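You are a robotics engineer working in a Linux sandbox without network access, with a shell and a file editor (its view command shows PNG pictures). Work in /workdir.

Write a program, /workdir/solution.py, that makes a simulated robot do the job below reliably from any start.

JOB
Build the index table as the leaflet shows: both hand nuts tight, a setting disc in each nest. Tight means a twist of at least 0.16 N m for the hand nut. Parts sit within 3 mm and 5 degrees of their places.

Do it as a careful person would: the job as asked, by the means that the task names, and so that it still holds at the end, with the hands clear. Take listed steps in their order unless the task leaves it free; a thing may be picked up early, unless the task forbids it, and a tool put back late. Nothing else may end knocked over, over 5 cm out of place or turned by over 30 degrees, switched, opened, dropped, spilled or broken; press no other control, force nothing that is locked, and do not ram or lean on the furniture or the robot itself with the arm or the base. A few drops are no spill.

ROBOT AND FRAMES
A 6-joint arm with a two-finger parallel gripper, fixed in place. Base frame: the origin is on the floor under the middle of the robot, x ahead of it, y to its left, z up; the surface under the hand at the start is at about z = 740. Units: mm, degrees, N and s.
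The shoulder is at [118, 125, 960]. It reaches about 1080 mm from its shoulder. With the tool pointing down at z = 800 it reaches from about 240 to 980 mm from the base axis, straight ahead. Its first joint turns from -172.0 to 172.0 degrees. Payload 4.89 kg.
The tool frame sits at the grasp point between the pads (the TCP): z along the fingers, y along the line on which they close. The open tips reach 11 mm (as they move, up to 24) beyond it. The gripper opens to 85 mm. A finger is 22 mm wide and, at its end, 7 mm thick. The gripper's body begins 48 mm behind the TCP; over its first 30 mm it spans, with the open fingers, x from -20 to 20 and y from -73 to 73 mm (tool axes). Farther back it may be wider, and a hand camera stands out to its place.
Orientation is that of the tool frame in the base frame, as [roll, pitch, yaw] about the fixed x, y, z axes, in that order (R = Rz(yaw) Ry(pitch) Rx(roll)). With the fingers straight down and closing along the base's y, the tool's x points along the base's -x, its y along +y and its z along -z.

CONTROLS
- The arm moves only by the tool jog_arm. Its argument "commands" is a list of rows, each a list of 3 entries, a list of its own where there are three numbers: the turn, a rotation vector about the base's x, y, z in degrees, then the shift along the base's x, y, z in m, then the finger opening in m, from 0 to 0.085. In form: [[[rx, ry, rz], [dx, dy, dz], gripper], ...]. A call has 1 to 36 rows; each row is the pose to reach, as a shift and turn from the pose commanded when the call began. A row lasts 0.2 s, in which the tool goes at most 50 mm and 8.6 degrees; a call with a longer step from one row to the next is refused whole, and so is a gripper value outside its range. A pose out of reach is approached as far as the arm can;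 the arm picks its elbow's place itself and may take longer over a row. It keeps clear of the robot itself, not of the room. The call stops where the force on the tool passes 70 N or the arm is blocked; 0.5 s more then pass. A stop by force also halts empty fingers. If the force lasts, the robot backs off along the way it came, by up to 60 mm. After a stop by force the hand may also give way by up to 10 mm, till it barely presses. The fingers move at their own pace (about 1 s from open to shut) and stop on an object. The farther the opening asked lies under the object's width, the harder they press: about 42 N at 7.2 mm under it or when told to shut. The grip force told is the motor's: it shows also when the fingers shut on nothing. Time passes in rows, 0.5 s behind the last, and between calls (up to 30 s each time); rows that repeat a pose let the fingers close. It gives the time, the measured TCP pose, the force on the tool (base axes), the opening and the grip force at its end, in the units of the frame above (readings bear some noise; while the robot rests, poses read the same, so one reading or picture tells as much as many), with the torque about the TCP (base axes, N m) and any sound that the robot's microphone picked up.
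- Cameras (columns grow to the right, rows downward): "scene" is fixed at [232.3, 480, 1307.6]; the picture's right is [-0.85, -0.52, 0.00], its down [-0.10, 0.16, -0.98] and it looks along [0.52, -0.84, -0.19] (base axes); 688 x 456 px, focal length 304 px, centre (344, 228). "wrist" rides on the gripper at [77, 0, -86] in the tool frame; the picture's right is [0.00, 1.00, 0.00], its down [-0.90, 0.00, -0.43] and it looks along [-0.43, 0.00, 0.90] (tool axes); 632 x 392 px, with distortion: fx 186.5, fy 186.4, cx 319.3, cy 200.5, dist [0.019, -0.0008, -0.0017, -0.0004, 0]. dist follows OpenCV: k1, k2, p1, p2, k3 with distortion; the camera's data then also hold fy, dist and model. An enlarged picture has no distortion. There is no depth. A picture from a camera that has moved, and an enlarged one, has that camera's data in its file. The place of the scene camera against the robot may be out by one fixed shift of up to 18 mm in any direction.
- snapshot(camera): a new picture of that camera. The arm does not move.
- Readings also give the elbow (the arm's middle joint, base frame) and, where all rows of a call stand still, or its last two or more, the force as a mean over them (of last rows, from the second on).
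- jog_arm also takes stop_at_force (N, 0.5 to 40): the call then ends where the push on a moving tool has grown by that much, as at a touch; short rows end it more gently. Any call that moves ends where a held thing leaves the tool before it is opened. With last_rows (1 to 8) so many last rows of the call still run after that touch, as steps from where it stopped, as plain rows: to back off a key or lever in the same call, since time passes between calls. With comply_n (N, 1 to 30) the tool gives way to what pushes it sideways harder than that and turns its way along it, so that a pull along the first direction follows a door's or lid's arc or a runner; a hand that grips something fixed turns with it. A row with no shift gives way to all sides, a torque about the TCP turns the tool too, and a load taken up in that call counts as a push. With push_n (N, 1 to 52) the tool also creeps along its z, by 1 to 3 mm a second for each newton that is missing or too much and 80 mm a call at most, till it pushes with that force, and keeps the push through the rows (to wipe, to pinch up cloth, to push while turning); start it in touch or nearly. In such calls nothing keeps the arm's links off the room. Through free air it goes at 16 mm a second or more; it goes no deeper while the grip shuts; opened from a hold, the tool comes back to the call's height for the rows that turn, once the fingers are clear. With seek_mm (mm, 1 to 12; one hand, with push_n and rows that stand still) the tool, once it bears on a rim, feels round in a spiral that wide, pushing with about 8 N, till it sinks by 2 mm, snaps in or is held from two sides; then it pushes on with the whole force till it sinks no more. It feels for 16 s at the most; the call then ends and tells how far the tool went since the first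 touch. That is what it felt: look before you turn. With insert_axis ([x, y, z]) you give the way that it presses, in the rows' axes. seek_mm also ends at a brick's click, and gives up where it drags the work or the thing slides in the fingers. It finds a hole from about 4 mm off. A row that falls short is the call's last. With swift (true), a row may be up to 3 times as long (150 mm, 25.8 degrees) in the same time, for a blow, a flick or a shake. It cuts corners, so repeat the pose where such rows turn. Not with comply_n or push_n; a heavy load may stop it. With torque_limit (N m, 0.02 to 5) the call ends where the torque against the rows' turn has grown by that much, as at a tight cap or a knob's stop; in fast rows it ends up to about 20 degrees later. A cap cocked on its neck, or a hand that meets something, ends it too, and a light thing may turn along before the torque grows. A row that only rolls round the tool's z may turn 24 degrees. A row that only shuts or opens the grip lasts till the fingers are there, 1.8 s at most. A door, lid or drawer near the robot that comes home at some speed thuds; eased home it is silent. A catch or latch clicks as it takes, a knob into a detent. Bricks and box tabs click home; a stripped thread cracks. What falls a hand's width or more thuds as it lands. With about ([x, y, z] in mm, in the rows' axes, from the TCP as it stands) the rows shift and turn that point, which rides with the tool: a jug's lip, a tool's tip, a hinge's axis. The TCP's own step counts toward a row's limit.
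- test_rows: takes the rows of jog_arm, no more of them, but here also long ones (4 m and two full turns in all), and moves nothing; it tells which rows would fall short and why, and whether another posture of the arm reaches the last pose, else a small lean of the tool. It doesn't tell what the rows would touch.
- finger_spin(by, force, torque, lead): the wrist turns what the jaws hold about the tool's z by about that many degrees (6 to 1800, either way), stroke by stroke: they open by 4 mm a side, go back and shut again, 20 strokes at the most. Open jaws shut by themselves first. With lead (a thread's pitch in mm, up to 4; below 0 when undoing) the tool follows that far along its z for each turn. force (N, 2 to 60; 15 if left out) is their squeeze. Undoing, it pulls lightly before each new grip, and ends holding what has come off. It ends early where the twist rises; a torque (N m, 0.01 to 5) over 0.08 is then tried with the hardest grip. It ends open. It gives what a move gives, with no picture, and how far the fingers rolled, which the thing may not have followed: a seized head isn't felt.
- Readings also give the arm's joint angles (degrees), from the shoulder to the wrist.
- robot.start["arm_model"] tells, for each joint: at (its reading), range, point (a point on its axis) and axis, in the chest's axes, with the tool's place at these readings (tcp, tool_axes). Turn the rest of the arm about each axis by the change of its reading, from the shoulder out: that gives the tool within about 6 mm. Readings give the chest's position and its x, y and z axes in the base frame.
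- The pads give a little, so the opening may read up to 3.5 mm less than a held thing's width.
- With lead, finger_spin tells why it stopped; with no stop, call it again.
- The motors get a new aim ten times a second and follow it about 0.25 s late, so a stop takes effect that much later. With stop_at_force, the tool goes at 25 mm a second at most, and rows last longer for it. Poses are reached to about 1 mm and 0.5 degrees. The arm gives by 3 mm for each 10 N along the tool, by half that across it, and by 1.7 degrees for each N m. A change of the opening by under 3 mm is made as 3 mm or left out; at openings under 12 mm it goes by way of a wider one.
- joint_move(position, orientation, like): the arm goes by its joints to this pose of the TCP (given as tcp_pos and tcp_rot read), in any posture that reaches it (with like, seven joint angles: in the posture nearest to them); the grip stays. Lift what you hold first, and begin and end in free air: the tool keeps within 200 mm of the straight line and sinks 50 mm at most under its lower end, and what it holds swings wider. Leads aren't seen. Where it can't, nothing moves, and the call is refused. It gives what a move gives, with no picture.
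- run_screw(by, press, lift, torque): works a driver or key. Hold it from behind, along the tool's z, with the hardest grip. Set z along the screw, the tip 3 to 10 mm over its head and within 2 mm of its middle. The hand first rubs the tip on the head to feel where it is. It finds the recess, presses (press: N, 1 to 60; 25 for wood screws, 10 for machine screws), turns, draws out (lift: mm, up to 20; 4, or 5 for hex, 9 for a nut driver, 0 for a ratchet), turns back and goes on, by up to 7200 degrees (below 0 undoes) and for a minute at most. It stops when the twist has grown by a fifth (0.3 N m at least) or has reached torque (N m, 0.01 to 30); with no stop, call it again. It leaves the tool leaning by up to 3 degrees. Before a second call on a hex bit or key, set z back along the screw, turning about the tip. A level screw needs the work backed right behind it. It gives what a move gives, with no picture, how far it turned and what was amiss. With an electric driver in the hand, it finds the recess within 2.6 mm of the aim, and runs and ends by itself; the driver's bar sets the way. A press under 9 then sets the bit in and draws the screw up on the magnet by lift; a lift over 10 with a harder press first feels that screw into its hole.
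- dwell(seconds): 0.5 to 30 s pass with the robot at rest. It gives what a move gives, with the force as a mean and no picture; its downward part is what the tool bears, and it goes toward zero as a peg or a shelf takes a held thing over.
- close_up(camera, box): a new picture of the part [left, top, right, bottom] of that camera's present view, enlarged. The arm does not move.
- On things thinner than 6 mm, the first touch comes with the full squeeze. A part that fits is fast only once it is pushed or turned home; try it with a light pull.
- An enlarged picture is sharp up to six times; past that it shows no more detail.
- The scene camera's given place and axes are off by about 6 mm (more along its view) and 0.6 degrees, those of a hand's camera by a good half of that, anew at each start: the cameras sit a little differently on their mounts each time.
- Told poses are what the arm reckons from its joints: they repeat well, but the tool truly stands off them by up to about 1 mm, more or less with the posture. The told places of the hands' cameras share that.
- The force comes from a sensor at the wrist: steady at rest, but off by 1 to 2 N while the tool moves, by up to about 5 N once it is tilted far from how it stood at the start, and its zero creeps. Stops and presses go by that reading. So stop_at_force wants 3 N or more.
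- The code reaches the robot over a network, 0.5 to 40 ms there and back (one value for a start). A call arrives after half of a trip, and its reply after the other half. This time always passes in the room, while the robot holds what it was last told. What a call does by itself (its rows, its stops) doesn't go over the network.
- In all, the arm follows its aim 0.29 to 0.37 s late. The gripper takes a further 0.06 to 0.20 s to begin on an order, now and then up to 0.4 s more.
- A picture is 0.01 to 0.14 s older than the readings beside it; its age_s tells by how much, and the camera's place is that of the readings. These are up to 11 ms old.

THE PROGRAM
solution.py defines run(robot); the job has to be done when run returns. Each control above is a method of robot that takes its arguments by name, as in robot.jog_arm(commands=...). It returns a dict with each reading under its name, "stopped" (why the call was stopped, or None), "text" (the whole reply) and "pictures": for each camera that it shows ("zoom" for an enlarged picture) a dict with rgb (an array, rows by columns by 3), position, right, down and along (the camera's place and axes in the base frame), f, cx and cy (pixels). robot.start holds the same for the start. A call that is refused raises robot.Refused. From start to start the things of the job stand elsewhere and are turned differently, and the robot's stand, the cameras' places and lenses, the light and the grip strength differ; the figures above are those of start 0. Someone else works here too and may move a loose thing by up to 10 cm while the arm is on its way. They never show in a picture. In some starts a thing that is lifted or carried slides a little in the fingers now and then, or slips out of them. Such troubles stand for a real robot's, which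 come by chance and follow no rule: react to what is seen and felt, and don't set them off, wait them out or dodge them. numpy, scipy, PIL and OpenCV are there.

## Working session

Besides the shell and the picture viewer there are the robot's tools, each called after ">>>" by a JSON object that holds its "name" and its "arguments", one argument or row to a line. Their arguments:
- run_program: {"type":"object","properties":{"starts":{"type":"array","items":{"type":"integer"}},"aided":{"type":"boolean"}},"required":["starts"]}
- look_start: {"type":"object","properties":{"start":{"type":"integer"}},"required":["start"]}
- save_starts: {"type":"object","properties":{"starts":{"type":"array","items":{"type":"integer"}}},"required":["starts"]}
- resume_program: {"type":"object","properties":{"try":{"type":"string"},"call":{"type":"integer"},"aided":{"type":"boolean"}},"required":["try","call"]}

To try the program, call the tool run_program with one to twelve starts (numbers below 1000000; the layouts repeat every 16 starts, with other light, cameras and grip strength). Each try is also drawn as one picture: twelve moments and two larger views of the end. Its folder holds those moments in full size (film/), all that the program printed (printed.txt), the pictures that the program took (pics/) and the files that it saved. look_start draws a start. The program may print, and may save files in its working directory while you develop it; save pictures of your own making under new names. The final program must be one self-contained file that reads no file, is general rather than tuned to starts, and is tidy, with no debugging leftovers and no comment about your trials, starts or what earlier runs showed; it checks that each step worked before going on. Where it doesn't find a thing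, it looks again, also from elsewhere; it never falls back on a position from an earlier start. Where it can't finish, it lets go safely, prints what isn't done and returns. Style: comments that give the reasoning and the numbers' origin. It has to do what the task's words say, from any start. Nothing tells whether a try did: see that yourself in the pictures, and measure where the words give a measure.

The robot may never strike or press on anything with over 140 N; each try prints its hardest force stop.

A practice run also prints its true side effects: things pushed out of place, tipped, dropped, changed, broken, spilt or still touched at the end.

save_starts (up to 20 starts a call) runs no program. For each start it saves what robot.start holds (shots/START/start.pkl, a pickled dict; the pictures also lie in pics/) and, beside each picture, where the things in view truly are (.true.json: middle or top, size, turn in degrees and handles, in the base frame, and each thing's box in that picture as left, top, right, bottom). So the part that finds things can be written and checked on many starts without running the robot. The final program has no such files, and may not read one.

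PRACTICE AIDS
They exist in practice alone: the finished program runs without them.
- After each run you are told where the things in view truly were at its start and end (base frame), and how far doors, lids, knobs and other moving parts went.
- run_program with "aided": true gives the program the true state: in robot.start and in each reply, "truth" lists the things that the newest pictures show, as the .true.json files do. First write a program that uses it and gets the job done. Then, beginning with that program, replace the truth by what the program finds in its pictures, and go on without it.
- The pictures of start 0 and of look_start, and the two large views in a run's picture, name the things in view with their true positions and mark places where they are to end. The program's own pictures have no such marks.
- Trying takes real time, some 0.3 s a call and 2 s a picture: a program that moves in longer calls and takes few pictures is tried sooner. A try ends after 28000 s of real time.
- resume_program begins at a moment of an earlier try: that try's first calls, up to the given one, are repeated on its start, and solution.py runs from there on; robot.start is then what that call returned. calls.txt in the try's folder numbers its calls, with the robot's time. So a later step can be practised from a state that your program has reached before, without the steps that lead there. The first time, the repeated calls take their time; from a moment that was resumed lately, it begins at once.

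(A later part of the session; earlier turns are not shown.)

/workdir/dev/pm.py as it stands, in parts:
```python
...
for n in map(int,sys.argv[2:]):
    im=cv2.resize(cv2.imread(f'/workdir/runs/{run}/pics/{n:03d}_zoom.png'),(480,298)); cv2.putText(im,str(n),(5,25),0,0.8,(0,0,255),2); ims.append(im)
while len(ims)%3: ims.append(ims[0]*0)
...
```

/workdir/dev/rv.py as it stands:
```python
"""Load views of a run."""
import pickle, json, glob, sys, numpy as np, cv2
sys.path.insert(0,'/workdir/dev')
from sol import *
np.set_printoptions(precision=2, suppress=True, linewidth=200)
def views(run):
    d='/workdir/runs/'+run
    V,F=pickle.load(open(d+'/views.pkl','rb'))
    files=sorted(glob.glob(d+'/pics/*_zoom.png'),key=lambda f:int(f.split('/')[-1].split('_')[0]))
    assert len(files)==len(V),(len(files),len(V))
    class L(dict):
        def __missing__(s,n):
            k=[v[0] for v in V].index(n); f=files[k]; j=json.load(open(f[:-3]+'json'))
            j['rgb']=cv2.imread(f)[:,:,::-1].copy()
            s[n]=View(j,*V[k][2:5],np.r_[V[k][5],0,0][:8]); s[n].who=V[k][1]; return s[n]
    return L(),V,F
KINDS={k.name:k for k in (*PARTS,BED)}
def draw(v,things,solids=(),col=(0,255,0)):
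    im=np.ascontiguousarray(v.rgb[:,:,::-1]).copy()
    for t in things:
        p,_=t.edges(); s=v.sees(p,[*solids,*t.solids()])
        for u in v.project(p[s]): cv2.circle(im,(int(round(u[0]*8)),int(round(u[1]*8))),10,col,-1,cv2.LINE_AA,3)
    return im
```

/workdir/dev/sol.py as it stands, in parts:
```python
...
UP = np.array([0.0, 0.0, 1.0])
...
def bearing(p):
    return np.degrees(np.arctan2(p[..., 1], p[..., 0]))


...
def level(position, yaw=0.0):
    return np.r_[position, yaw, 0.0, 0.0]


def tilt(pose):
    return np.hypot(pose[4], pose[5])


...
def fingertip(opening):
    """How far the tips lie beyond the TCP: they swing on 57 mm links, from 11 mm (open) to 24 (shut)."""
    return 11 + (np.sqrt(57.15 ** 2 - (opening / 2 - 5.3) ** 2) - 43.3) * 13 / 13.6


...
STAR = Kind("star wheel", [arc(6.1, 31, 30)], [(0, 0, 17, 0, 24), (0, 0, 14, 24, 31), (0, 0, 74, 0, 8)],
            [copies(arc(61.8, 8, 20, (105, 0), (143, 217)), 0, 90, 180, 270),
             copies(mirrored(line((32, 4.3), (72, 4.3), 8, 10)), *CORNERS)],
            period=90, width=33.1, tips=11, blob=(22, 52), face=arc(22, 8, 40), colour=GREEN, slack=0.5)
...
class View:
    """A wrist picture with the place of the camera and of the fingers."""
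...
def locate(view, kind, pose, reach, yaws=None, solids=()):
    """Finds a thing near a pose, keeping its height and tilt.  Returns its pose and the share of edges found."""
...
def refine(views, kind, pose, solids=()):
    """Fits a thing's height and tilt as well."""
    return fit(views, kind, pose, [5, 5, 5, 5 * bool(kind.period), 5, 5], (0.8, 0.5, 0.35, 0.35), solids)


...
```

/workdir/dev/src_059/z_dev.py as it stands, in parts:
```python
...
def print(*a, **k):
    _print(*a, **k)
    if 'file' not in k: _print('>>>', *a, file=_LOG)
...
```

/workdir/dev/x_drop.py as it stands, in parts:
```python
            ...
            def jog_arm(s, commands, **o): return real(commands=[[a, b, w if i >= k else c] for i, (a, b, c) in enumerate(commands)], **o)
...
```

>>> {"name": "run_program", "arguments": {
  "starts": [64,65,66,67,68,69,70,71,72,73,74,75]
}}

```text
start 64: the program ran to its end; ended at 812 s after 469 calls; force stops 0; side effects: none; picture: runs/059_start64/film.png
truly, at the start (base frame, mm): bed plate middle [569.0, -499.0, 788.0], turned -135.0 degrees; short bush middle [418.0, -468.0, 745.0], turned -4.0 degrees; tall bush middle [525.0, -370.0, 748.0], turned 145.0 degrees; driver wheel middle [278.0, -668.0, 759.0], turned -130.0 degrees; star wheel middle [420.0, -814.0, 755.0], turned -38.0 degrees; toothed pulley middle [619.0, -663.0, 750.0], turned -164.0 degrees; dial plate middle [714.0, -206.0, 753.0], turned -17.0 degrees; disc nest middle [924.0, -320.0, 748.0], turned -65.0 degrees; setting disc middle [180.0, -769.0, 746.0], turned 38.0 degrees; disc nest middle [909.0, -84.0, 748.0], turned -22.0 degrees; setting disc middle [461.0, -954.0, 746.0], turned 161.0 degrees; disc nest middle [949.0, -184.0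, 748.0], turned -151.0 degrees; setting disc middle [205.0, -879.0, 746.0], turned -129.0 degrees; disc nest middle [937.0, -499.0, 748.0], turned -10.0 degrees; setting disc middle [361.0, -942.0, 746.0], turned 30.0 degrees; hand nut middle [459.0, -420.0, 750.0], turned 65.0 degrees
truly, at the end (base frame, mm): bed plate middle [569.0, -498.0, 788.0], turned -135.0 degrees; driver wheel middle [525.0, -542.0, 786.0], turned -135.0 degrees; toothed pulley middle [533.0, -534.0, 808.0], turned -47.0 degrees; dial plate middle [608.0, -460.0, 810.0], turned -45.0 degrees; disc nest middle [660.0, -460.0, 813.0], turned -50.0 degrees; setting disc middle [659.0, -460.0, 823.0], turned 83.0 degrees; disc nest middle [555.0, -459.0, 813.0], turned -22.0 degrees; setting disc middle [607.0, -511.0, 823.0], turned 177.0 degrees; disc nest middle [608.0, -408.0, 813.0], turned 179.0 degrees; setting disc middle [555.0, -459.0, 823.0], turned -84.0 degrees; disc nest middle [608.0, -511.0, 813.0], turned -25.0 degrees; setting disc middle [607.0, -408.0, 823.0], turned 60.0 degrees; hand nut middle [534.0, -534.0, 829.0], turned 68.0 degrees; hand nut middle [608.0, -459.0, 834.0], turned 160.0 degrees; leaflet middle [754.0, -764.0, 873.0], turned -139.0 degrees
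All steps are done.

start 65: the program ran to its end; ended at 782 s after 462 calls; force stops 0; side effects: none; picture: runs/059_start65/film.png
truly, at the start (base frame, mm): bed plate middle [548.0, -517.0, 788.0], turned 137.0 degrees; short bush middle [381.0, -389.0, 745.0], turned 41.0 degrees; tall bush middle [577.0, -238.0, 748.0], turned 68.0 degrees; driver wheel middle [228.0, -665.0, 759.0], turned -139.0 degrees; star wheel middle [436.0, -712.0, 755.0], turned -131.0 degrees; toothed pulley middle [316.0, -586.0, 750.0], turned -61.0 degrees; dial plate middle [985.0, -344.0, 753.0], turned 104.0 degrees; disc nest middle [706.0, -348.0, 748.0], turned -127.0 degrees; setting disc middle [294.0, -790.0, 746.0], turned -77.0 degrees; disc nest middle [688.0, -236.0, 748.0], turned -114.0 degrees; setting disc middle [154.0, -787.0, 746.0], turned -139.0 degrees; disc nest middle [851.0, -461.0, 748.0], turned -121.0 degrees; setting disc middle [226.0, -983.0, 746.0], turned -84.0 degrees; disc nest middle [805.0, -125.0, 748.0], turned 45.0 degrees; setting disc middle [175.0, -886.0, 746.0], turned 119.0 degrees; hand nut middle [77.0, -756.0, 750.0], turned 23.0 degrees
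truly, at the end (base frame, mm): bed plate middle [548.0, -517.0, 788.0], turned 137.0 degrees; driver wheel middle [503.0, -475.0, 786.0], turned 138.0 degrees; star wheel middle [588.0, -555.0, 788.0], turned -133.0 degrees; toothed pulley middle [511.0, -483.0, 808.0], turned -44.0 degrees; dial plate middle [588.0, -554.0, 810.0], turned 47.0 degrees; disc nest middle [536.0, -556.0, 813.0], turned -127.0 degrees; setting disc middle [536.0, -556.0, 823.0], turned -33.0 degrees; disc nest middle [640.0, -552.0, 813.0], turned -84.0 degrees; setting disc middle [589.0, -606.0, 823.0], turned -140.0 degrees; disc nest middle [590.0, -606.0, 813.0], turned 178.0 degrees; setting disc middle [586.0, -502.0, 823.0], turned -68.0 degrees; disc nest middle [586.0, -502.0, 813.0], turned -15.0 degrees; setting disc middle [640.0, -552.0, 823.0], turned -166.0 degrees; hand nut middle [588.0, -554.0, 834.0], turned 71.0 degrees; hand nut middle [511.0, -483.0, 829.0], turned -124.0 degrees; leaflet middle [736.0, -722.0, 873.0], turned -137.0 degrees
tall bush: the tall bush isn't between the fingers
All steps are done.

start 66: the program ran to its end; ended at 784 s after 466 calls; force stops 0; side effects: none; picture: runs/059_start66/film.png
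truly, at the start (base frame, mm): bed plate middle [475.0, -460.0, 788.0], turned -135.0 degrees; short bush middle [283.0, -351.0, 745.0], turned 46.0 degrees; tall bush middle [388.0, -221.0, 748.0], turned -139.0 degrees; driver wheel middle [207.0, -564.0, 759.0], turned -131.0 degrees; star wheel middle [296.0, -749.0, 755.0], turned -142.0 degrees; toothed pulley middle [344.0, -417.0, 750.0], turned 105.0 degrees; dial plate middle [583.0, -194.0, 753.0], turned -135.0 degrees; disc nest middle [824.0, -365.0, 748.0], turned -20.0 degrees; setting disc middle [89.0, -643.0, 746.0], turned 150.0 degrees; disc nest middle [388.0, -321.0, 748.0], turned -12.0 degrees; setting disc middle [153.0, -724.0, 746.0], turned -15.0 degrees; disc nest middle [814.0, -183.0, 748.0], turned 67.0 degrees; setting disc middle [187.0, -812.0, 746.0], turned -46.0 degrees; disc nest middle [665.0, -77.0, 748.0], turned 160.0 degrees; setting disc middle [366.0, -900.0, 746.0], turned 96.0 degrees; hand nut middle [58.0, -567.0, 750.0], turned 118.0 degrees
truly, at the end (base frame, mm): bed plate middle [475.0, -460.0, 788.0], turned -135.0 degrees; driver wheel middle [431.0, -503.0, 786.0], turned -135.0 degrees; toothed pulley middle [439.0, -495.0, 808.0], turned 133.0 degrees; dial plate middle [514.0, -422.0, 810.0], turned -136.0 degrees; disc nest middle [565.0, -422.0, 813.0], turned 10.0 degrees; setting disc middle [565.0, -422.0, 823.0], turned -135.0 degrees; disc nest middle [513.0, -474.0, 813.0], turned -12.0 degrees; setting disc middle [513.0, -474.0, 823.0], turned 16.0 degrees; disc nest middle [462.0, -421.0, 813.0], turned 82.0 degrees; setting disc middle [462.0, -421.0, 823.0], turned 29.0 degrees; disc nest middle [514.0, -370.0, 813.0], turned 130.0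 degrees; setting disc middle [514.0, -370.0, 823.0], turned 126.0 degrees; hand nut middle [514.0, -422.0, 834.0], turned 157.0 degrees; hand nut middle [439.0, -495.0, 829.0], turned -127.0 degrees; leaflet middle [652.0, -725.0, 873.0], turned -144.0 degrees
All steps are done.

start 67: the program ran to its end; ended at 761 s after 468 calls; force stops 0; side effects: none; picture: runs/059_start67/film.png
truly, at the start (base frame, mm): bed plate middle [457.0, -428.0, 788.0], turned 51.0 degrees; short bush middle [416.0, -691.0, 745.0], turned -128.0 degrees; tall bush middle [357.0, -297.0, 748.0], turned -44.0 degrees; driver wheel middle [228.0, -561.0, 759.0], turned 134.0 degrees; star wheel middle [296.0, -728.0, 755.0], turned 55.0 degrees; toothed pulley middle [629.0, -447.0, 750.0], turned 46.0 degrees; dial plate middle [612.0, -189.0, 753.0], turned -133.0 degrees; disc nest middle [665.0, -339.0, 748.0], turned -122.0 degrees; setting disc middle [148.0, -763.0, 746.0], turned -26.0 degrees; disc nest middle [907.0, -207.0, 748.0], turned 18.0 degrees; setting disc middle [156.0, -908.0, 746.0], turned 131.0 degrees; disc nest middle [749.0, -410.0, 748.0], turned -18.0 degrees; setting disc middle [280.0, -899.0, 746.0], turned -9.0 degrees; disc nest middle [766.0, -120.0, 748.0], turned 162.0 degrees; setting disc middle [99.0, -594.0, 746.0], turned 98.0 degrees; hand nut middle [252.0, -387.0, 750.0], turned -139.0 degrees
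truly, at the end (base frame, mm): bed plate middle [456.0, -427.0, 788.0], turned 51.0 degrees; driver wheel middle [495.0, -380.0, 786.0], turned 53.0 degrees; star wheel middle [421.0, -470.0, 788.0], turned 51.0 degrees; toothed pulley middle [489.0, -389.0, 808.0], turned 52.0 degrees; dial plate middle [421.0, -470.0, 810.0], turned -130.0 degrees; disc nest middle [417.0, -419.0, 813.0], turned -152.0 degrees; setting disc middle [370.0, -474.0, 823.0], turned 49.0 degrees; disc nest middle [473.0, -466.0, 813.0], turned 33.0 degrees; setting disc middle [473.0, -466.0, 823.0], turned -153.0 degrees; disc nest middle [370.0, -474.0, 813.0], turned -112.0 degrees; setting disc middle [425.0, -521.0, 823.0], turned 6.0 degrees; disc nest middle [426.0, -522.0, 813.0], turned -170.0 degrees; setting disc middle [417.0, -419.0, 823.0], turned 127.0 degrees; hand nut middle [421.0, -470.0, 834.0], turned -119.0 degrees; hand nut middle [488.0, -389.0, 829.0], turned -32.0 degrees; leaflet middle [636.0, -717.0, 873.0], turned -127.0 degrees
disc nest 3: the part left the fingers
All steps are done.

start 68: the program ran to its end; ended at 786 s after 464 calls; force stops 0; side effects: none; picture: runs/059_start68/film.png
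truly, at the start (base frame, mm): bed plate middle [505.0, -515.0, 788.0], turned -132.0 degrees; short bush middle [460.0, -290.0, 745.0], turned 110.0 degrees; tall bush middle [332.0, -325.0, 748.0], turned -167.0 degrees; driver wheel middle [150.0, -559.0, 759.0], turned -34.0 degrees; star wheel middle [339.0, -697.0, 755.0], turned -119.0 degrees; toothed pulley middle [238.0, -455.0, 750.0], turned 50.0 degrees; dial plate middle [604.0, -206.0, 753.0], turned -137.0 degrees; disc nest middle [934.0, -371.0, 748.0], turned 15.0 degrees; setting disc middle [212.0, -735.0, 746.0], turned 41.0 degrees; disc nest middle [423.0, -367.0, 748.0], turned -129.0 degrees; setting disc middle [65.0, -806.0, 746.0], turned -162.0 degrees; disc nest middle [787.0, -143.0, 748.0], turned 55.0 degrees; setting disc middle [297.0, -971.0, 746.0], turned -105.0 degrees; disc nest middle [717.0, -35.0, 748.0], turned 31.0 degrees; setting disc middle [302.0, -834.0, 746.0], turned 61.0 degrees; hand nut middle [93.0, -717.0, 750.0], turned -6.0 degrees
truly, at the end (base frame, mm): bed plate middle [505.0, -515.0, 788.0], turned -132.0 degrees; driver wheel middle [463.0, -560.0, 786.0], turned -132.0 degrees; toothed pulley middle [471.0, -552.0, 808.0], turned 136.0 degrees; dial plate middle [541.0, -474.0, 810.0], turned -131.0 degrees; disc nest middle [593.0, -470.0, 813.0], turned 46.0 degrees; setting disc middle [545.0, -526.0, 823.0], turned 41.0 degrees; disc nest middle [544.0, -526.0, 813.0], turned -144.0 degrees; setting disc middle [489.0, -477.0, 823.0], turned -72.0 degrees; disc nest middle [538.0, -422.0, 813.0], turned 11.0 degrees; setting disc middle [538.0, -423.0, 823.0], turned -75.0 degrees; disc nest middle [489.0, -477.0, 813.0], turned 46.0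 degrees; setting disc middle [592.0, -470.0, 823.0], turned 136.0 degrees; hand nut middle [541.0, -474.0, 834.0], turned 24.0 degrees; hand nut middle [471.0, -552.0, 829.0], turned -123.0 degrees; leaflet middle [614.0, -721.0, 873.0], turned -134.0 degrees
dial plate: the part left the fingers
All steps are done.

start 69: the program ran to its end; ended at 744 s after 449 calls; force stops 0; side effects: none; picture: runs/059_start69/film.png
truly, at the start (base frame, mm): bed plate middle [475.0, -542.0, 788.0], turned -130.0 degrees; short bush middle [470.0, -718.0, 745.0], turned -26.0 degrees; tall bush middle [397.0, -395.0, 748.0], turned 116.0 degrees; driver wheel middle [132.0, -655.0, 759.0], turned -21.0 degrees; star wheel middle [352.0, -772.0, 755.0], turned -130.0 degrees; toothed pulley middle [347.0, -421.0, 750.0], turned 44.0 degrees; dial plate middle [581.0, -257.0, 753.0], turned -129.0 degrees; disc nest middle [778.0, -123.0, 748.0], turned -74.0 degrees; setting disc middle [56.0, -802.0, 746.0], turned -84.0 degrees; disc nest middle [804.0, -480.0, 748.0], turned -24.0 degrees; setting disc middle [219.0, -802.0, 746.0], turned -126.0 degrees; disc nest middle [758.0, -301.0, 748.0], turned 61.0 degrees; setting disc middle [382.0, -968.0, 746.0], turned 60.0 degrees; disc nest middle [703.0, -423.0, 748.0], turned -42.0 degrees; setting disc middle [292.0, -929.0, 746.0], turned -154.0 degrees; hand nut middle [206.0, -519.0, 750.0], turned 133.0 degrees
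truly, at the end (base frame, mm): bed plate middle [475.0, -542.0, 788.0], turned -130.0 degrees; driver wheel middle [436.0, -589.0, 786.0], turned -130.0 degrees; toothed pulley middle [444.0, -580.0, 808.0], turned 138.0 degrees; dial plate middle [510.0, -499.0, 810.0], turned -129.0 degrees; disc nest middle [459.0, -505.0, 813.0], turned -59.0 degrees; setting disc middle [458.0, -505.0, 823.0], turned -24.0 degrees; disc nest middle [562.0, -494.0, 813.0], turned 22.0 degrees; setting disc middle [515.0, -550.0, 823.0], turned -95.0 degrees; disc nest middle [505.0, -448.0, 813.0], turned 31.0 degrees; setting disc middle [505.0, -448.0, 823.0], turned 75.0 degrees; disc nest middle [516.0, -551.0, 813.0], turned -57.0 degrees; setting disc middle [561.0, -494.0, 823.0], turned -79.0 degrees; hand nut middle [511.0, -499.0, 834.0], turned 143.0 degrees; hand nut middle [443.0, -580.0, 829.0], turned 11.0 degrees; leaflet middle [642.0, -783.0, 873.0], turned -142.0 degrees
All steps are done.

start 70: the program ran to its end; ended at 768 s after 461 calls; force stops 0; side effects: none; picture: runs/059_start70/film.png
truly, at the start (base frame, mm): bed plate middle [502.0, -498.0, 788.0], turned -137.0 degrees; short bush middle [695.0, -490.0, 745.0], turned 46.0 degrees; tall bush middle [478.0, -301.0, 748.0], turned -100.0 degrees; driver wheel middle [226.0, -604.0, 759.0], turned -136.0 degrees; star wheel middle [355.0, -729.0, 755.0], turned -127.0 degrees; toothed pulley middle [273.0, -478.0, 750.0], turned -65.0 degrees; dial plate middle [651.0, -175.0, 753.0], turned 40.0 degrees; disc nest middle [699.0, -362.0, 748.0], turned 23.0 degrees; setting disc middle [182.0, -867.0, 746.0], turned -17.0 degrees; disc nest middle [843.0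, -399.0, 748.0], turned 37.0 degrees; setting disc middle [427.0, -883.0, 746.0], turned 179.0 degrees; disc nest middle [758.0, -77.0, 748.0], turned 127.0 degrees; setting disc middle [157.0, -731.0, 746.0], turned 172.0 degrees; disc nest middle [822.0, -306.0, 748.0], turned 39.0 degrees; setting disc middle [581.0, -592.0, 746.0], turned -40.0 degrees; hand nut middle [117.0, -665.0, 750.0], turned -136.0 degrees
truly, at the end (base frame, mm): bed plate middle [502.0, -497.0, 788.0], turned -137.0 degrees; driver wheel middle [457.0, -539.0, 786.0], turned -137.0 degrees; star wheel middle [542.0, -460.0, 788.0], turned -137.0 degrees; toothed pulley middle [465.0, -532.0, 808.0], turned 40.0 degrees; dial plate middle [542.0, -460.0, 810.0], turned 44.0 degrees; disc nest middle [540.0, -512.0, 813.0], turned -7.0 degrees; setting disc middle [490.0, -459.0, 823.0], turned 58.0 degrees; disc nest middle [594.0, -461.0, 813.0], turned 67.0 degrees; setting disc middle [594.0, -461.0, 823.0], turned -126.0 degrees; disc nest middle [490.0, -459.0, 813.0], turned 127.0 degrees; setting disc middle [543.0, -408.0, 823.0], turned -158.0 degrees; disc nest middle [543.0, -408.0, 813.0], turned 9.0 degrees; setting disc middle [540.0, -512.0, 823.0], turned -25.0 degrees; hand nut middle [542.0, -460.0, 834.0], turned -115.0 degrees; hand nut middle [465.0, -532.0, 829.0], turned 8.0 degrees; leaflet middle [743.0, -683.0, 873.0], turned -136.0 degrees
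setting disc 2: the part left the fingers
All steps are done.

start 71: the program ran to its end; ended at 783 s after 468 calls; force stops 0; side effects: none; picture: runs/059_start71/film.png
truly, at the start (base frame, mm): bed plate middle [437.0, -552.0, 788.0], turned -159.0 degrees; short bush middle [322.0, -400.0, 745.0], turned 156.0 degrees; tall bush middle [408.0, -353.0, 748.0], turned 51.0 degrees; driver wheel middle [140.0, -650.0, 759.0], turned -128.0 degrees; star wheel middle [249.0, -766.0, 755.0], turned -43.0 degrees; toothed pulley middle [291.0, -451.0, 750.0], turned -124.0 degrees; dial plate middle [557.0, -243.0, 753.0], turned 48.0 degrees; disc nest middle [861.0, -410.0, 748.0], turned 98.0 degrees; setting disc middle [106.0, -870.0, 746.0], turned 40.0 degrees; disc nest middle [637.0, -426.0, 748.0], turned -115.0 degrees; setting disc middle [-8.0, -773.0, 746.0], turned 26.0 degrees; disc nest middle [756.0, -345.0, 748.0], turned -28.0 degrees; setting disc middle [435.0, -917.0, 746.0], turned 149.0 degrees; disc nest middle [862.0, -248.0, 748.0], turned -79.0 degrees; setting disc middle [172.0, -913.0, 746.0], turned -66.0 degrees; hand nut middle [179.0, -518.0, 750.0], turned 89.0 degrees
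truly, at the end (base frame, mm): bed plate middle [437.0, -552.0, 788.0], turned -159.0 degrees; driver wheel middle [380.0, -574.0, 786.0], turned -160.0 degrees; star wheel middle [489.0, -533.0, 788.0], turned -69.0 degrees; toothed pulley middle [390.0, -570.0, 808.0], turned -72.0 degrees; dial plate middle [489.0, -533.0, 810.0], turned 21.0 degrees; disc nest middle [510.0, -485.0, 813.0], turned 68.0 degrees; setting disc middle [510.0, -485.0, 823.0], turned 55.0 degrees; disc nest middle [468.0, -580.0, 813.0], turned -145.0 degrees; setting disc middle [441.0, -511.0, 823.0], turned 86.0 degrees; disc nest middle [536.0, -554.0, 813.0], turned -28.0 degrees; setting disc middle [467.0, -580.0, 823.0], turned 149.0 degrees; disc nest middle [441.0, -511.0, 813.0], turned -79.0 degrees; setting disc middle [535.0, -554.0, 823.0], turned 10.0 degrees; hand nut middle [488.0, -533.0, 834.0], turned 100.0 degrees; hand nut middle [390.0, -570.0, 829.0], turned 88.0 degrees; leaflet middle [686.0, -746.0, 873.0], turned -124.0 degrees
hand nut on the star post: the hand nut isn't where it was
All steps are done.

start 72: the program ran to its end; ended at 754 s after 478 calls; force stops 0; side effects: none; picture: runs/059_start72/film.png
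truly, at the start (base frame, mm): bed plate middle [508.0, -503.0, 788.0], turned -127.0 degrees; short bush middle [396.0, -347.0, 745.0], turned -156.0 degrees; tall bush middle [625.0, -576.0, 748.0], turned -5.0 degrees; driver wheel middle [174.0, -552.0, 759.0], turned 62.0 degrees; star wheel middle [334.0, -761.0, 755.0], turned 34.0 degrees; toothed pulley middle [441.0, -298.0, 750.0], turned 63.0 degrees; dial plate middle [650.0, -201.0, 753.0], turned -40.0 degrees; disc nest middle [719.0, -357.0, 748.0], turned 103.0 degrees; setting disc middle [73.0, -640.0, 746.0], turned -55.0 degrees; disc nest middle [816.0, -269.0, 748.0], turned -35.0 degrees; setting disc middle [145.0, -802.0, 746.0], turned -136.0 degrees; disc nest middle [873.0, -165.0, 748.0], turned 47.0 degrees; setting disc middle [224.0, -844.0, 746.0], turned -105.0 degrees; disc nest middle [913.0, -319.0, 748.0], turned 12.0 degrees; setting disc middle [106.0, -726.0, 746.0], turned 60.0 degrees; hand nut middle [531.0, -774.0, 750.0], turned 3.0 degrees
truly, at the end (base frame, mm): bed plate middle [508.0, -503.0, 788.0], turned -127.0 degrees; driver wheel middle [471.0, -552.0, 786.0], turned -127.0 degrees; toothed pulley middle [478.0, -543.0, 808.0], turned 141.0 degrees; dial plate middle [541.0, -460.0, 810.0], turned -38.0 degrees; disc nest middle [547.0, -511.0, 813.0], turned 87.0 degrees; setting disc middle [592.0, -453.0, 823.0], turned 35.0 degrees; disc nest middle [593.0, -453.0, 813.0], turned -5.0 degrees; setting disc middle [489.0, -465.0, 823.0], turned -61.0 degrees; disc nest middle [489.0, -465.0, 813.0], turned 63.0 degrees; setting disc middle [547.0, -510.0, 823.0], turned -90.0 degrees; disc nest middle [535.0, -408.0, 813.0], turned -18.0 degrees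; setting disc middle [535.0, -408.0, 823.0], turned 105.0 degrees; hand nut middle [541.0, -460.0, 834.0], turned -33.0 degrees; hand nut middle [478.0, -543.0, 829.0], turned -30.0 degrees; leaflet middle [778.0, -641.0, 873.0], turned -138.0 degrees
star wheel: the star wheel didn't go home
All steps are done.

start 73: the program ran to its end; ended at 669 s after 413 calls; force stops 0; side effects: none; picture: runs/059_start73/film.png
truly, at the start (base frame, mm): bed plate middle [486.0, -453.0, 788.0], turned -127.0 degrees; short bush middle [574.0, -597.0, 745.0], turned -158.0 degrees; tall bush middle [485.0, -267.0, 748.0], turned 37.0 degrees; driver wheel middle [229.0, -598.0, 759.0], turned -135.0 degrees; star wheel middle [347.0, -677.0, 755.0], turned 42.0 degrees; toothed pulley middle [141.0, -541.0, 750.0], turned 24.0 degrees; dial plate middle [666.0, -232.0, 753.0], turned 136.0 degrees; disc nest middle [928.0, -237.0, 748.0], turned 59.0 degrees; setting disc middle [93.0, -758.0, 746.0], turned 132.0 degrees; disc nest middle [757.0, -318.0, 748.0], turned -135.0 degrees; setting disc middle [96.0, -642.0, 746.0], turned 91.0 degrees; disc nest middle [843.0, -458.0, 748.0], turned 16.0 degrees; setting disc middle [384.0, -790.0, 746.0], turned 141.0 degrees; disc nest middle [809.0, -94.0, 748.0], turned -143.0 degrees; setting disc middle [259.0, -776.0, 746.0], turned -178.0 degrees; hand nut middle [350.0, -344.0, 750.0], turned 148.0 degrees
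truly, at the end (base frame, mm): bed plate middle [486.0, -453.0, 788.0], turned -127.0 degrees; driver wheel middle [449.0, -502.0, 786.0], turned -127.0 degrees; toothed pulley middle [456.0, -493.0, 808.0], turned 141.0 degrees; dial plate middle [519.0, -409.0, 810.0], turned 143.0 degrees; disc nest middle [468.0, -417.0, 813.0], turned 89.0 degrees; setting disc middle [467.0, -417.0, 823.0], turned -138.0 degrees; disc nest middle [526.0, -460.0, 813.0], turned -150.0 degrees; setting disc middle [511.0, -358.0, 823.0], turned 136.0 degrees; disc nest middle [570.0, -402.0, 813.0], turned 47.0 degrees; setting disc middle [526.0, -460.0, 823.0], turned 155.0 degrees; disc nest middle [511.0, -358.0, 813.0], turned -172.0 degrees; setting disc middle [570.0, -402.0, 823.0], turned -103.0 degrees; hand nut middle [456.0, -493.0, 829.0], turned 151.0 degrees; hand nut middle [519.0, -409.0, 834.0], turned 152.0 degrees; leaflet middle [670.0, -729.0, 873.0], turned -131.0 degrees
All steps are done.

start 74: the program ran to its end; ended at 1126 s after 624 calls; force stops 0; side effects: none; picture: runs/059_start74/film.png
truly, at the start (base frame, mm): bed plate middle [607.0, -487.0, 788.0], turned 37.0 degrees; short bush middle [636.0, -251.0, 745.0], turned 23.0 degrees; tall bush middle [443.0, -409.0, 748.0], turned -48.0 degrees; driver wheel middle [303.0, -540.0, 759.0], turned -141.0 degrees; star wheel middle [415.0, -663.0, 755.0], turned -127.0 degrees; toothed pulley middle [579.0, -293.0, 750.0], turned 10.0 degrees; dial plate middle [716.0, -152.0, 753.0], turned -49.0 degrees; disc nest middle [814.0, -385.0, 748.0], turned 163.0 degrees; setting disc middle [183.0, -620.0, 746.0], turned -164.0 degrees; disc nest middle [822.0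, -267.0, 748.0], turned -145.0 degrees; setting disc middle [278.0, -700.0, 746.0], turned 92.0 degrees; disc nest middle [913.0, -160.0, 748.0], turned 22.0 degrees; setting disc middle [296.0, -796.0, 746.0], turned -151.0 degrees; disc nest middle [890.0, -5.0, 748.0], turned 45.0 degrees; setting disc middle [470.0, -783.0, 746.0], turned -115.0 degrees; hand nut middle [388.0, -446.0, 750.0], turned -14.0 degrees
truly, at the end (base frame, mm): bed plate middle [607.0, -487.0, 788.0], turned 37.0 degrees; driver wheel middle [656.0, -450.0, 786.0], turned 37.0 degrees; toothed pulley middle [648.0, -457.0, 808.0], turned -52.0 degrees; dial plate middle [564.0, -520.0, 810.0], turned -53.0 degrees; disc nest middle [570.0, -469.0, 813.0], turned 148.0 degrees; setting disc middle [615.0, -527.0, 823.0], turned -111.0 degrees; disc nest middle [512.0, -513.0, 813.0], turned -130.0 degrees; setting disc middle [512.0, -514.0, 823.0], turned 122.0 degrees; disc nest middle [557.0, -572.0, 813.0], turned -14.0 degrees; setting disc middle [557.0, -571.0, 823.0], turned -136.0 degrees; disc nest middle [615.0, -528.0, 813.0], turned 30.0 degrees; setting disc middle [571.0, -469.0, 823.0], turned -146.0 degrees; hand nut middle [647.0, -457.0, 829.0], turned 29.0 degrees; hand nut middle [563.0, -520.0, 834.0], turned 59.0 degrees; leaflet middle [753.0, -674.0, 873.0], turned -135.0 degrees
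driver wheel: the driver wheel isn't between the fingers
driver wheel: the driver wheel lies askew in the fingers
disc nest 3: the part left the fingers
setting disc 4: the part left the fingers
setting disc 4: the part left the fingers
All steps are done.

start 75: the program ran to its end; ended at 980 s after 533 calls; force stops 0; side effects: none; picture: runs/059_start75/film.png
truly, at the start (base frame, mm): bed plate middle [543.0, -378.0, 788.0], turned 45.0 degrees; short bush middle [550.0, -195.0, 745.0], turned 157.0 degrees; tall bush middle [707.0, -433.0, 748.0], turned -132.0 degrees; driver wheel middle [269.0, -495.0, 759.0], turned 134.0 degrees; star wheel middle [441.0, -620.0, 755.0], turned -119.0 degrees; toothed pulley middle [343.0, -358.0, 750.0], turned -37.0 degrees; dial plate middle [659.0, -102.0, 753.0], turned -136.0 degrees; disc nest middle [956.0, -284.0, 748.0], turned 55.0 degrees; setting disc middle [174.0, -613.0, 746.0], turned 132.0 degrees; disc nest middle [798.0, -281.0, 748.0], turned 34.0 degrees; setting disc middle [235.0, -834.0, 746.0], turned -152.0 degrees; disc nest middle [940.0, -115.0, 748.0], turned 7.0 degrees; setting disc middle [317.0, -696.0, 746.0], turned 0.0 degrees; disc nest middle [842.0, -154.0, 748.0], turned 98.0 degrees; setting disc middle [445.0, -832.0, 746.0], turned 37.0 degrees; hand nut middle [424.0, -288.0, 750.0], turned -119.0 degrees
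truly, at the end (base frame, mm): bed plate middle [544.0, -378.0, 788.0], turned 45.0 degrees; driver wheel middle [587.0, -335.0, 786.0], turned 45.0 degrees; star wheel middle [505.0, -416.0, 788.0], turned -135.0 degrees; toothed pulley middle [579.0, -343.0, 808.0], turned -43.0 degrees; dial plate middle [505.0, -416.0, 810.0], turned -135.0 degrees; disc nest middle [505.0, -468.0, 813.0], turned -45.0 degrees; setting disc middle [453.0, -415.0, 823.0], turned -153.0 degrees; disc nest middle [505.0, -364.0, 813.0], turned 19.0 degrees; setting disc middle [557.0, -416.0, 823.0], turned -77.0 degrees; disc nest middle [557.0, -416.0, 813.0], turned 22.0 degrees; setting disc middle [505.0, -364.0, 823.0], turned 30.0 degrees; disc nest middle [453.0, -416.0, 813.0], turned 113.0 degrees; setting disc middle [505.0, -467.0, 823.0], turned 52.0 degrees; hand nut middle [579.0, -342.0, 829.0], turned -112.0 degrees; hand nut middle [504.0, -416.0, 834.0], turned -71.0 degrees; leaflet middle [818.0, -532.0, 873.0], turned -141.0 degrees
star wheel: the star wheel isn't where it was
disc nest 3: the disc nest isn't where it was
disc nest 3: the disc nest isn't where it was
All steps are done.
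```

```bash
cd /workdir && grep -l "didn't go home" runs/*/printed.txt; python3 - <<'EOF'
import glob,re,collections
c=collections.Counter(); last=[]
for f in sorted(glob.glob('/workdir/runs/0[45]*/dev.txt')):
    L=open(f).read().split('\n')
    for i,l in enumerate(L):
        if 'locate check_grip star' in l:
            n=0
            for m in L[i+1:i+45]:
                if 'lower<rock_home' in m: n+=1
                if 'release' in m or '>>>' in m: break
            c[n]+=1
            if n>=3: last.append((f.split('/')[-2],n))
print(sorted(c.items())); print(last)
EOF
```

```text
runs/056_start60/printed.txt
runs/059_start72/printed.txt
[(0, 49), (1, 1), (2, 1)]
[]
```

```bash
cd /workdir && awk '$2>115 && $2<200' runs/059_start72/calls.txt | sed 's/ s jog_arm/j/; s/ s close_up/C/' | tr '\n' ';'; echo; ls runs/059_start72/pics | grep zoom.png | sed 's/_zoom.png//' | awk '$1>60 && $1<175' | tr '\n' ' '; echo; awk '$2>160 && $2<212' runs/056_start60/calls.txt | sed 's/ s jog_arm/j/; s/ s close_up/C/' | tr '\n' ';'
```

```text
67 115.3j;68 115.3C;69 117.3j;70 119.5j;71 119.5C;72 121.2j;73 126.5j;74 126.5C;75 126.5C;76 127.6j;77 131.3j;78 132.1j;79 133.2j;80 134.0j;81 135.1j;82 135.9j;83 137.0j;84 137.8j;85 138.8j;86 139.7j;87 140.7j;88 141.5j;89 142.6j;90 143.4j;91 144.5j;92 145.3j;93 146.3j;94 147.2j;95 148.3j;96 151.7j;97 156.4j;98 159.5j;99 160.9j;100 162.3j;101 163.7j;102 168.4j;103 168.4C;104 171.3j;105 171.3C;106 175.7j;107 175.7C;108 178.6j;109 178.7C;110 185.4j;111 185.5C;112 189.7j;113 189.7C;114 194.0j;115 194.0C;116 194.1C;
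061 064 068 073 074 081 084 087 091 092 125 127 129 132 134 137 139 140 145 147 150 154 155 162 164 167 171 172 
86 163.5j;87 163.5C;88 165.3j;89 167.6j;90 167.6C;91 169.1j;92 175.2j;93 175.3C;94 175.3C;95 176.4j;96 180.2j;97 181.0j;98 182.1j;99 182.9j;100 184.0j;101 184.8j;102 185.8j;103 186.7j;104 187.6j;105 188.5j;106 189.5j;107 190.3j;108 191.4j;109 192.3j;110 193.2j;111 194.1j;112 195.2j;113 196.0j;114 197.1j;115 200.5j;116 205.5j;117 208.4j;118 209.8j;119 211.3j;
```

```bash
cd /workdir && cp solution.py dev/final_059.py && cat > solution.py <<'EOF'
def run(robot):
    r = robot.start
    print({k: r[k] for k in ('tcp_pos', 'tcp_rot', 'contact_force', 'wrist_torque', 'gripper_width', 'stopped')})
    robot.close_up(camera='wrist', box=[170, 60, 470, 246])
    robot.jog_arm(commands=[[[0, 0, 0], [0, 0, 0], 0.085]] * 4)
    robot.jog_arm(commands=[[[0, 0, 0], [0, 0, 0.02 * k], 0.085] for k in range(1, 5)])
    robot.close_up(camera='wrist', box=[200, 80, 440, 229])
EOF
```

```text
(no output)
```

>>> {"name": "resume_program", "arguments": {
  "try": "059_start72",
  "call": 77
}}

```text
start 72: the program ran to its end; ended at 135 s after 4 calls; force stops 0; side effects: none; picture: runs/060_start72/film.png
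truly, at the start (base frame, mm): bed plate middle [508.0, -503.0, 788.0], turned -127.0 degrees; short bush middle [396.0, -347.0, 745.0], turned -156.0 degrees; tall bush middle [625.0, -576.0, 748.0], turned -5.0 degrees; driver wheel middle [174.0, -552.0, 759.0], turned 62.0 degrees; star wheel middle [334.0, -761.0, 755.0], turned 34.0 degrees; toothed pulley middle [441.0, -298.0, 750.0], turned 63.0 degrees; dial plate middle [650.0, -201.0, 753.0], turned -40.0 degrees; disc nest middle [719.0, -357.0, 748.0], turned 103.0 degrees; setting disc middle [73.0, -640.0, 746.0], turned -55.0 degrees; disc nest middle [816.0, -269.0, 748.0], turned -35.0 degrees; setting disc middle [145.0, -802.0, 746.0], turned -136.0 degrees; disc nest middle [873.0, -165.0, 748.0], turned 47.0 degrees; setting disc middle [224.0, -844.0, 746.0], turned -105.0 degrees; disc nest middle [913.0, -319.0, 748.0], turned 12.0 degrees; setting disc middle [106.0, -726.0, 746.0], turned 60.0 degrees; hand nut middle [531.0, -774.0, 750.0], turned 3.0 degrees
truly, at the end (base frame, mm): bed plate middle [508.0, -503.0, 788.0], turned -127.0 degrees; driver wheel middle [471.0, -552.0, 787.0], turned -127.0 degrees; star wheel middle [541.0, -460.0, 795.0], turned 49.0 degrees; toothed pulley middle [441.0, -298.0, 750.0], turned 63.0 degrees; dial plate middle [650.0, -201.0, 753.0], turned -40.0 degrees; disc nest middle [719.0, -357.0, 748.0], turned 103.0 degrees; setting disc middle [73.0, -640.0, 746.0], turned -55.0 degrees; disc nest middle [816.0, -269.0, 748.0], turned -35.0 degrees; setting disc middle [145.0, -802.0, 746.0], turned -136.0 degrees; setting disc middle [224.0, -844.0, 746.0], turned -105.0 degrees; disc nest middle [913.0, -319.0, 748.0], turned 12.0 degrees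; setting disc middle [106.0, -726.0, 746.0], turned 60.0 degrees; hand nut middle [531.0, -774.0, 750.0], turned 3.0 degrees; hand nut middle [337.0, -412.0, 750.0], turned -59.0 degrees; leaflet middle [778.0, -641.0, 873.0], turned -138.0 degrees
{'tcp_pos': [540.9, -458.8, 814.2], 'tcp_rot': [-179.9, 0.5, 120.2], 'contact_force': [-0.7, 0.7, 1.4], 'wrist_torque': [-0.1, 0.05, 0.0], 'gripper_width': 32.3, 'stopped': "stopped in row 16: the force on the tool changed by as much as was asked; the commanded pose now lies on the row's line, as far along as the tool got"}
```

```bash
cd /workdir && cp dev/final_059.py solution.py && md5sum solution.py && ls runs/060_start72/pics && python3 - <<'EOF'
import cv2, numpy as np, glob
fs=sorted(glob.glob('/workdir/runs/060_start72/pics/*_zoom.png'))[-2:]
fs=['/workdir/runs/059_start72/pics/091_zoom.png','/workdir/runs/059_start72/pics/092_zoom.png']+fs
ims=[cv2.resize(cv2.imread(f),(632,392)) for f in fs]
cv2.imwrite('/tmp/m.png',np.vstack([np.hstack(ims[:2]),np.hstack(ims[2:])]))
EOF
```

```text
c29cfb12b7f72994c415135b1e7e1ec6  solution.py
096_zoom.json
096_zoom.png
100_zoom.json
100_zoom.png
```

View /tmp/m.png

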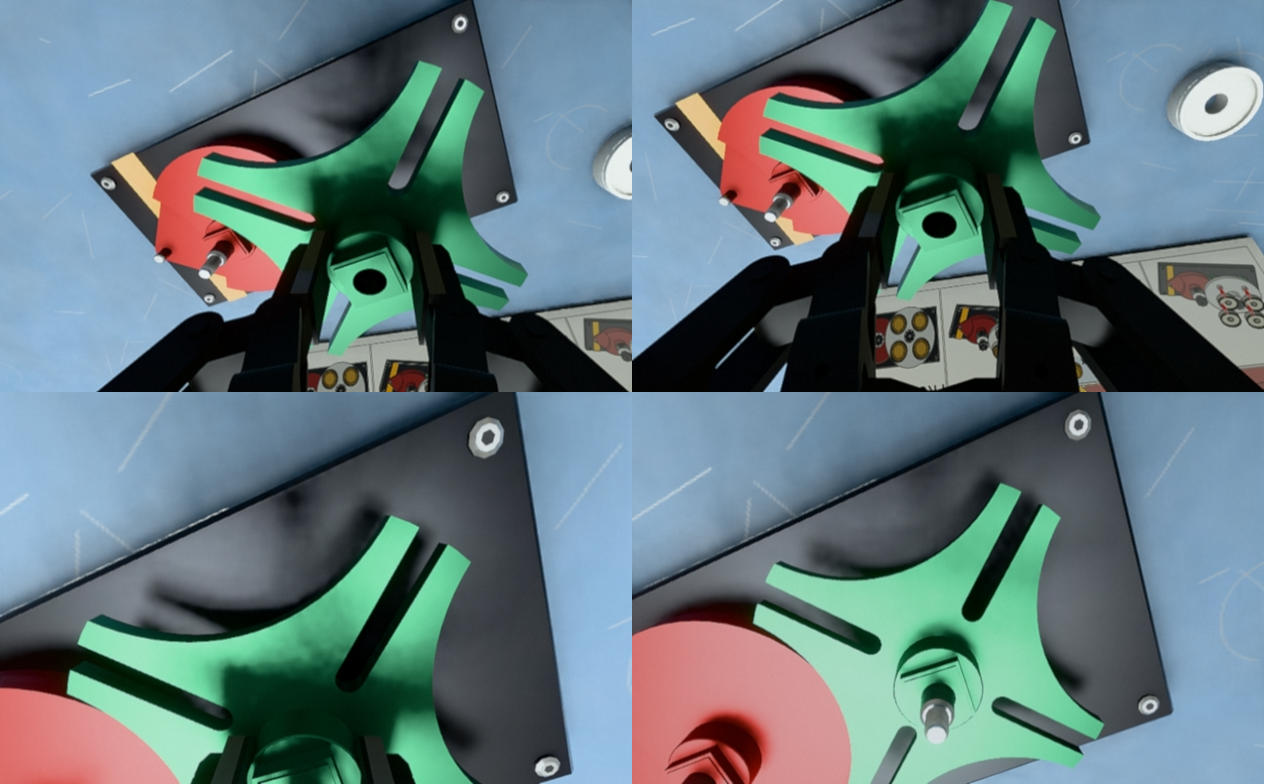

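```bash
cd /workdir/dev && cat > t41.py <<'EOF'
from rv import *
def load(run,n,opening):
    f=f'/workdir/runs/{run}/pics/{n:03d}_zoom.png'; j=json.load(open(f[:-3]+'json')); j['rgb']=cv2.imread(f)[:,:,::-1].copy()
    C=np.array([j['right'],j['down'],j['along']]).T; Ct=np.array([[0,1,0],[-.9,0,-.43],[-.43,0,.9]]).T
    tool=Rotation.from_matrix(C@np.linalg.inv(Ct)).as_matrix(); tcp=np.array(j['position'])-tool@[77,0,-86]
    return View(j,tcp,tool,opening,np.zeros(8))
for run,n,w in (('059_start72',87,51),('059_start72',92,32.3),('060_start72',96,32.3),('056_start60',112,51),('056_start60',117,32.3)):
    v=load(run,n,w); hy=bearing(v.tool[:,1])+90
    best=max((locate(v,STAR,level(v.tcp+v.tool@[0,0,11+fingertip(33.1)]+dz*UP),10) for dz in range(-12,13,3)),key=lambda f:f[1])
    p,q=refine([v],STAR,best[0])
    print(run,n,'hand yaw %.1f'%hy,'spin %.1f q=%.2f'%((best[0][3]-hy)%90,best[1]),'refined spin %.1f tilt %.1f q=%.2f'%((p[3]-hy)%90,tilt(p),q), ((p[:3]-v.tcp)@v.tool).round(1))
EOF
python3 t41.py
```

```text
059_start72 87 hand yaw 101.1 spin 22.6 q=0.95 refined spin 22.6 tilt 0.2 q=0.95 [ 2.5 -3.  27.9]
059_start72 92 hand yaw 120.1 spin 22.6 q=0.96 refined spin 22.5 tilt 0.4 q=0.98 [ 2.6 -3.2 28.1]
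060_start72 96 hand yaw 120.1 spin 17.8 q=0.97 refined spin 17.9 tilt 1.7 q=0.98 [ 2.3 -3.2 28.3]
056_start60 112 hand yaw 97.3 spin 30.0 q=0.93 refined spin 30.0 tilt 0.4 q=0.95 [ 2.4 -1.  27.2]
056_start60 117 hand yaw 102.3 spin 30.2 q=0.92 refined spin 30.2 tilt 0.1 q=0.96 [ 2.4 -1.1 27.5]
```

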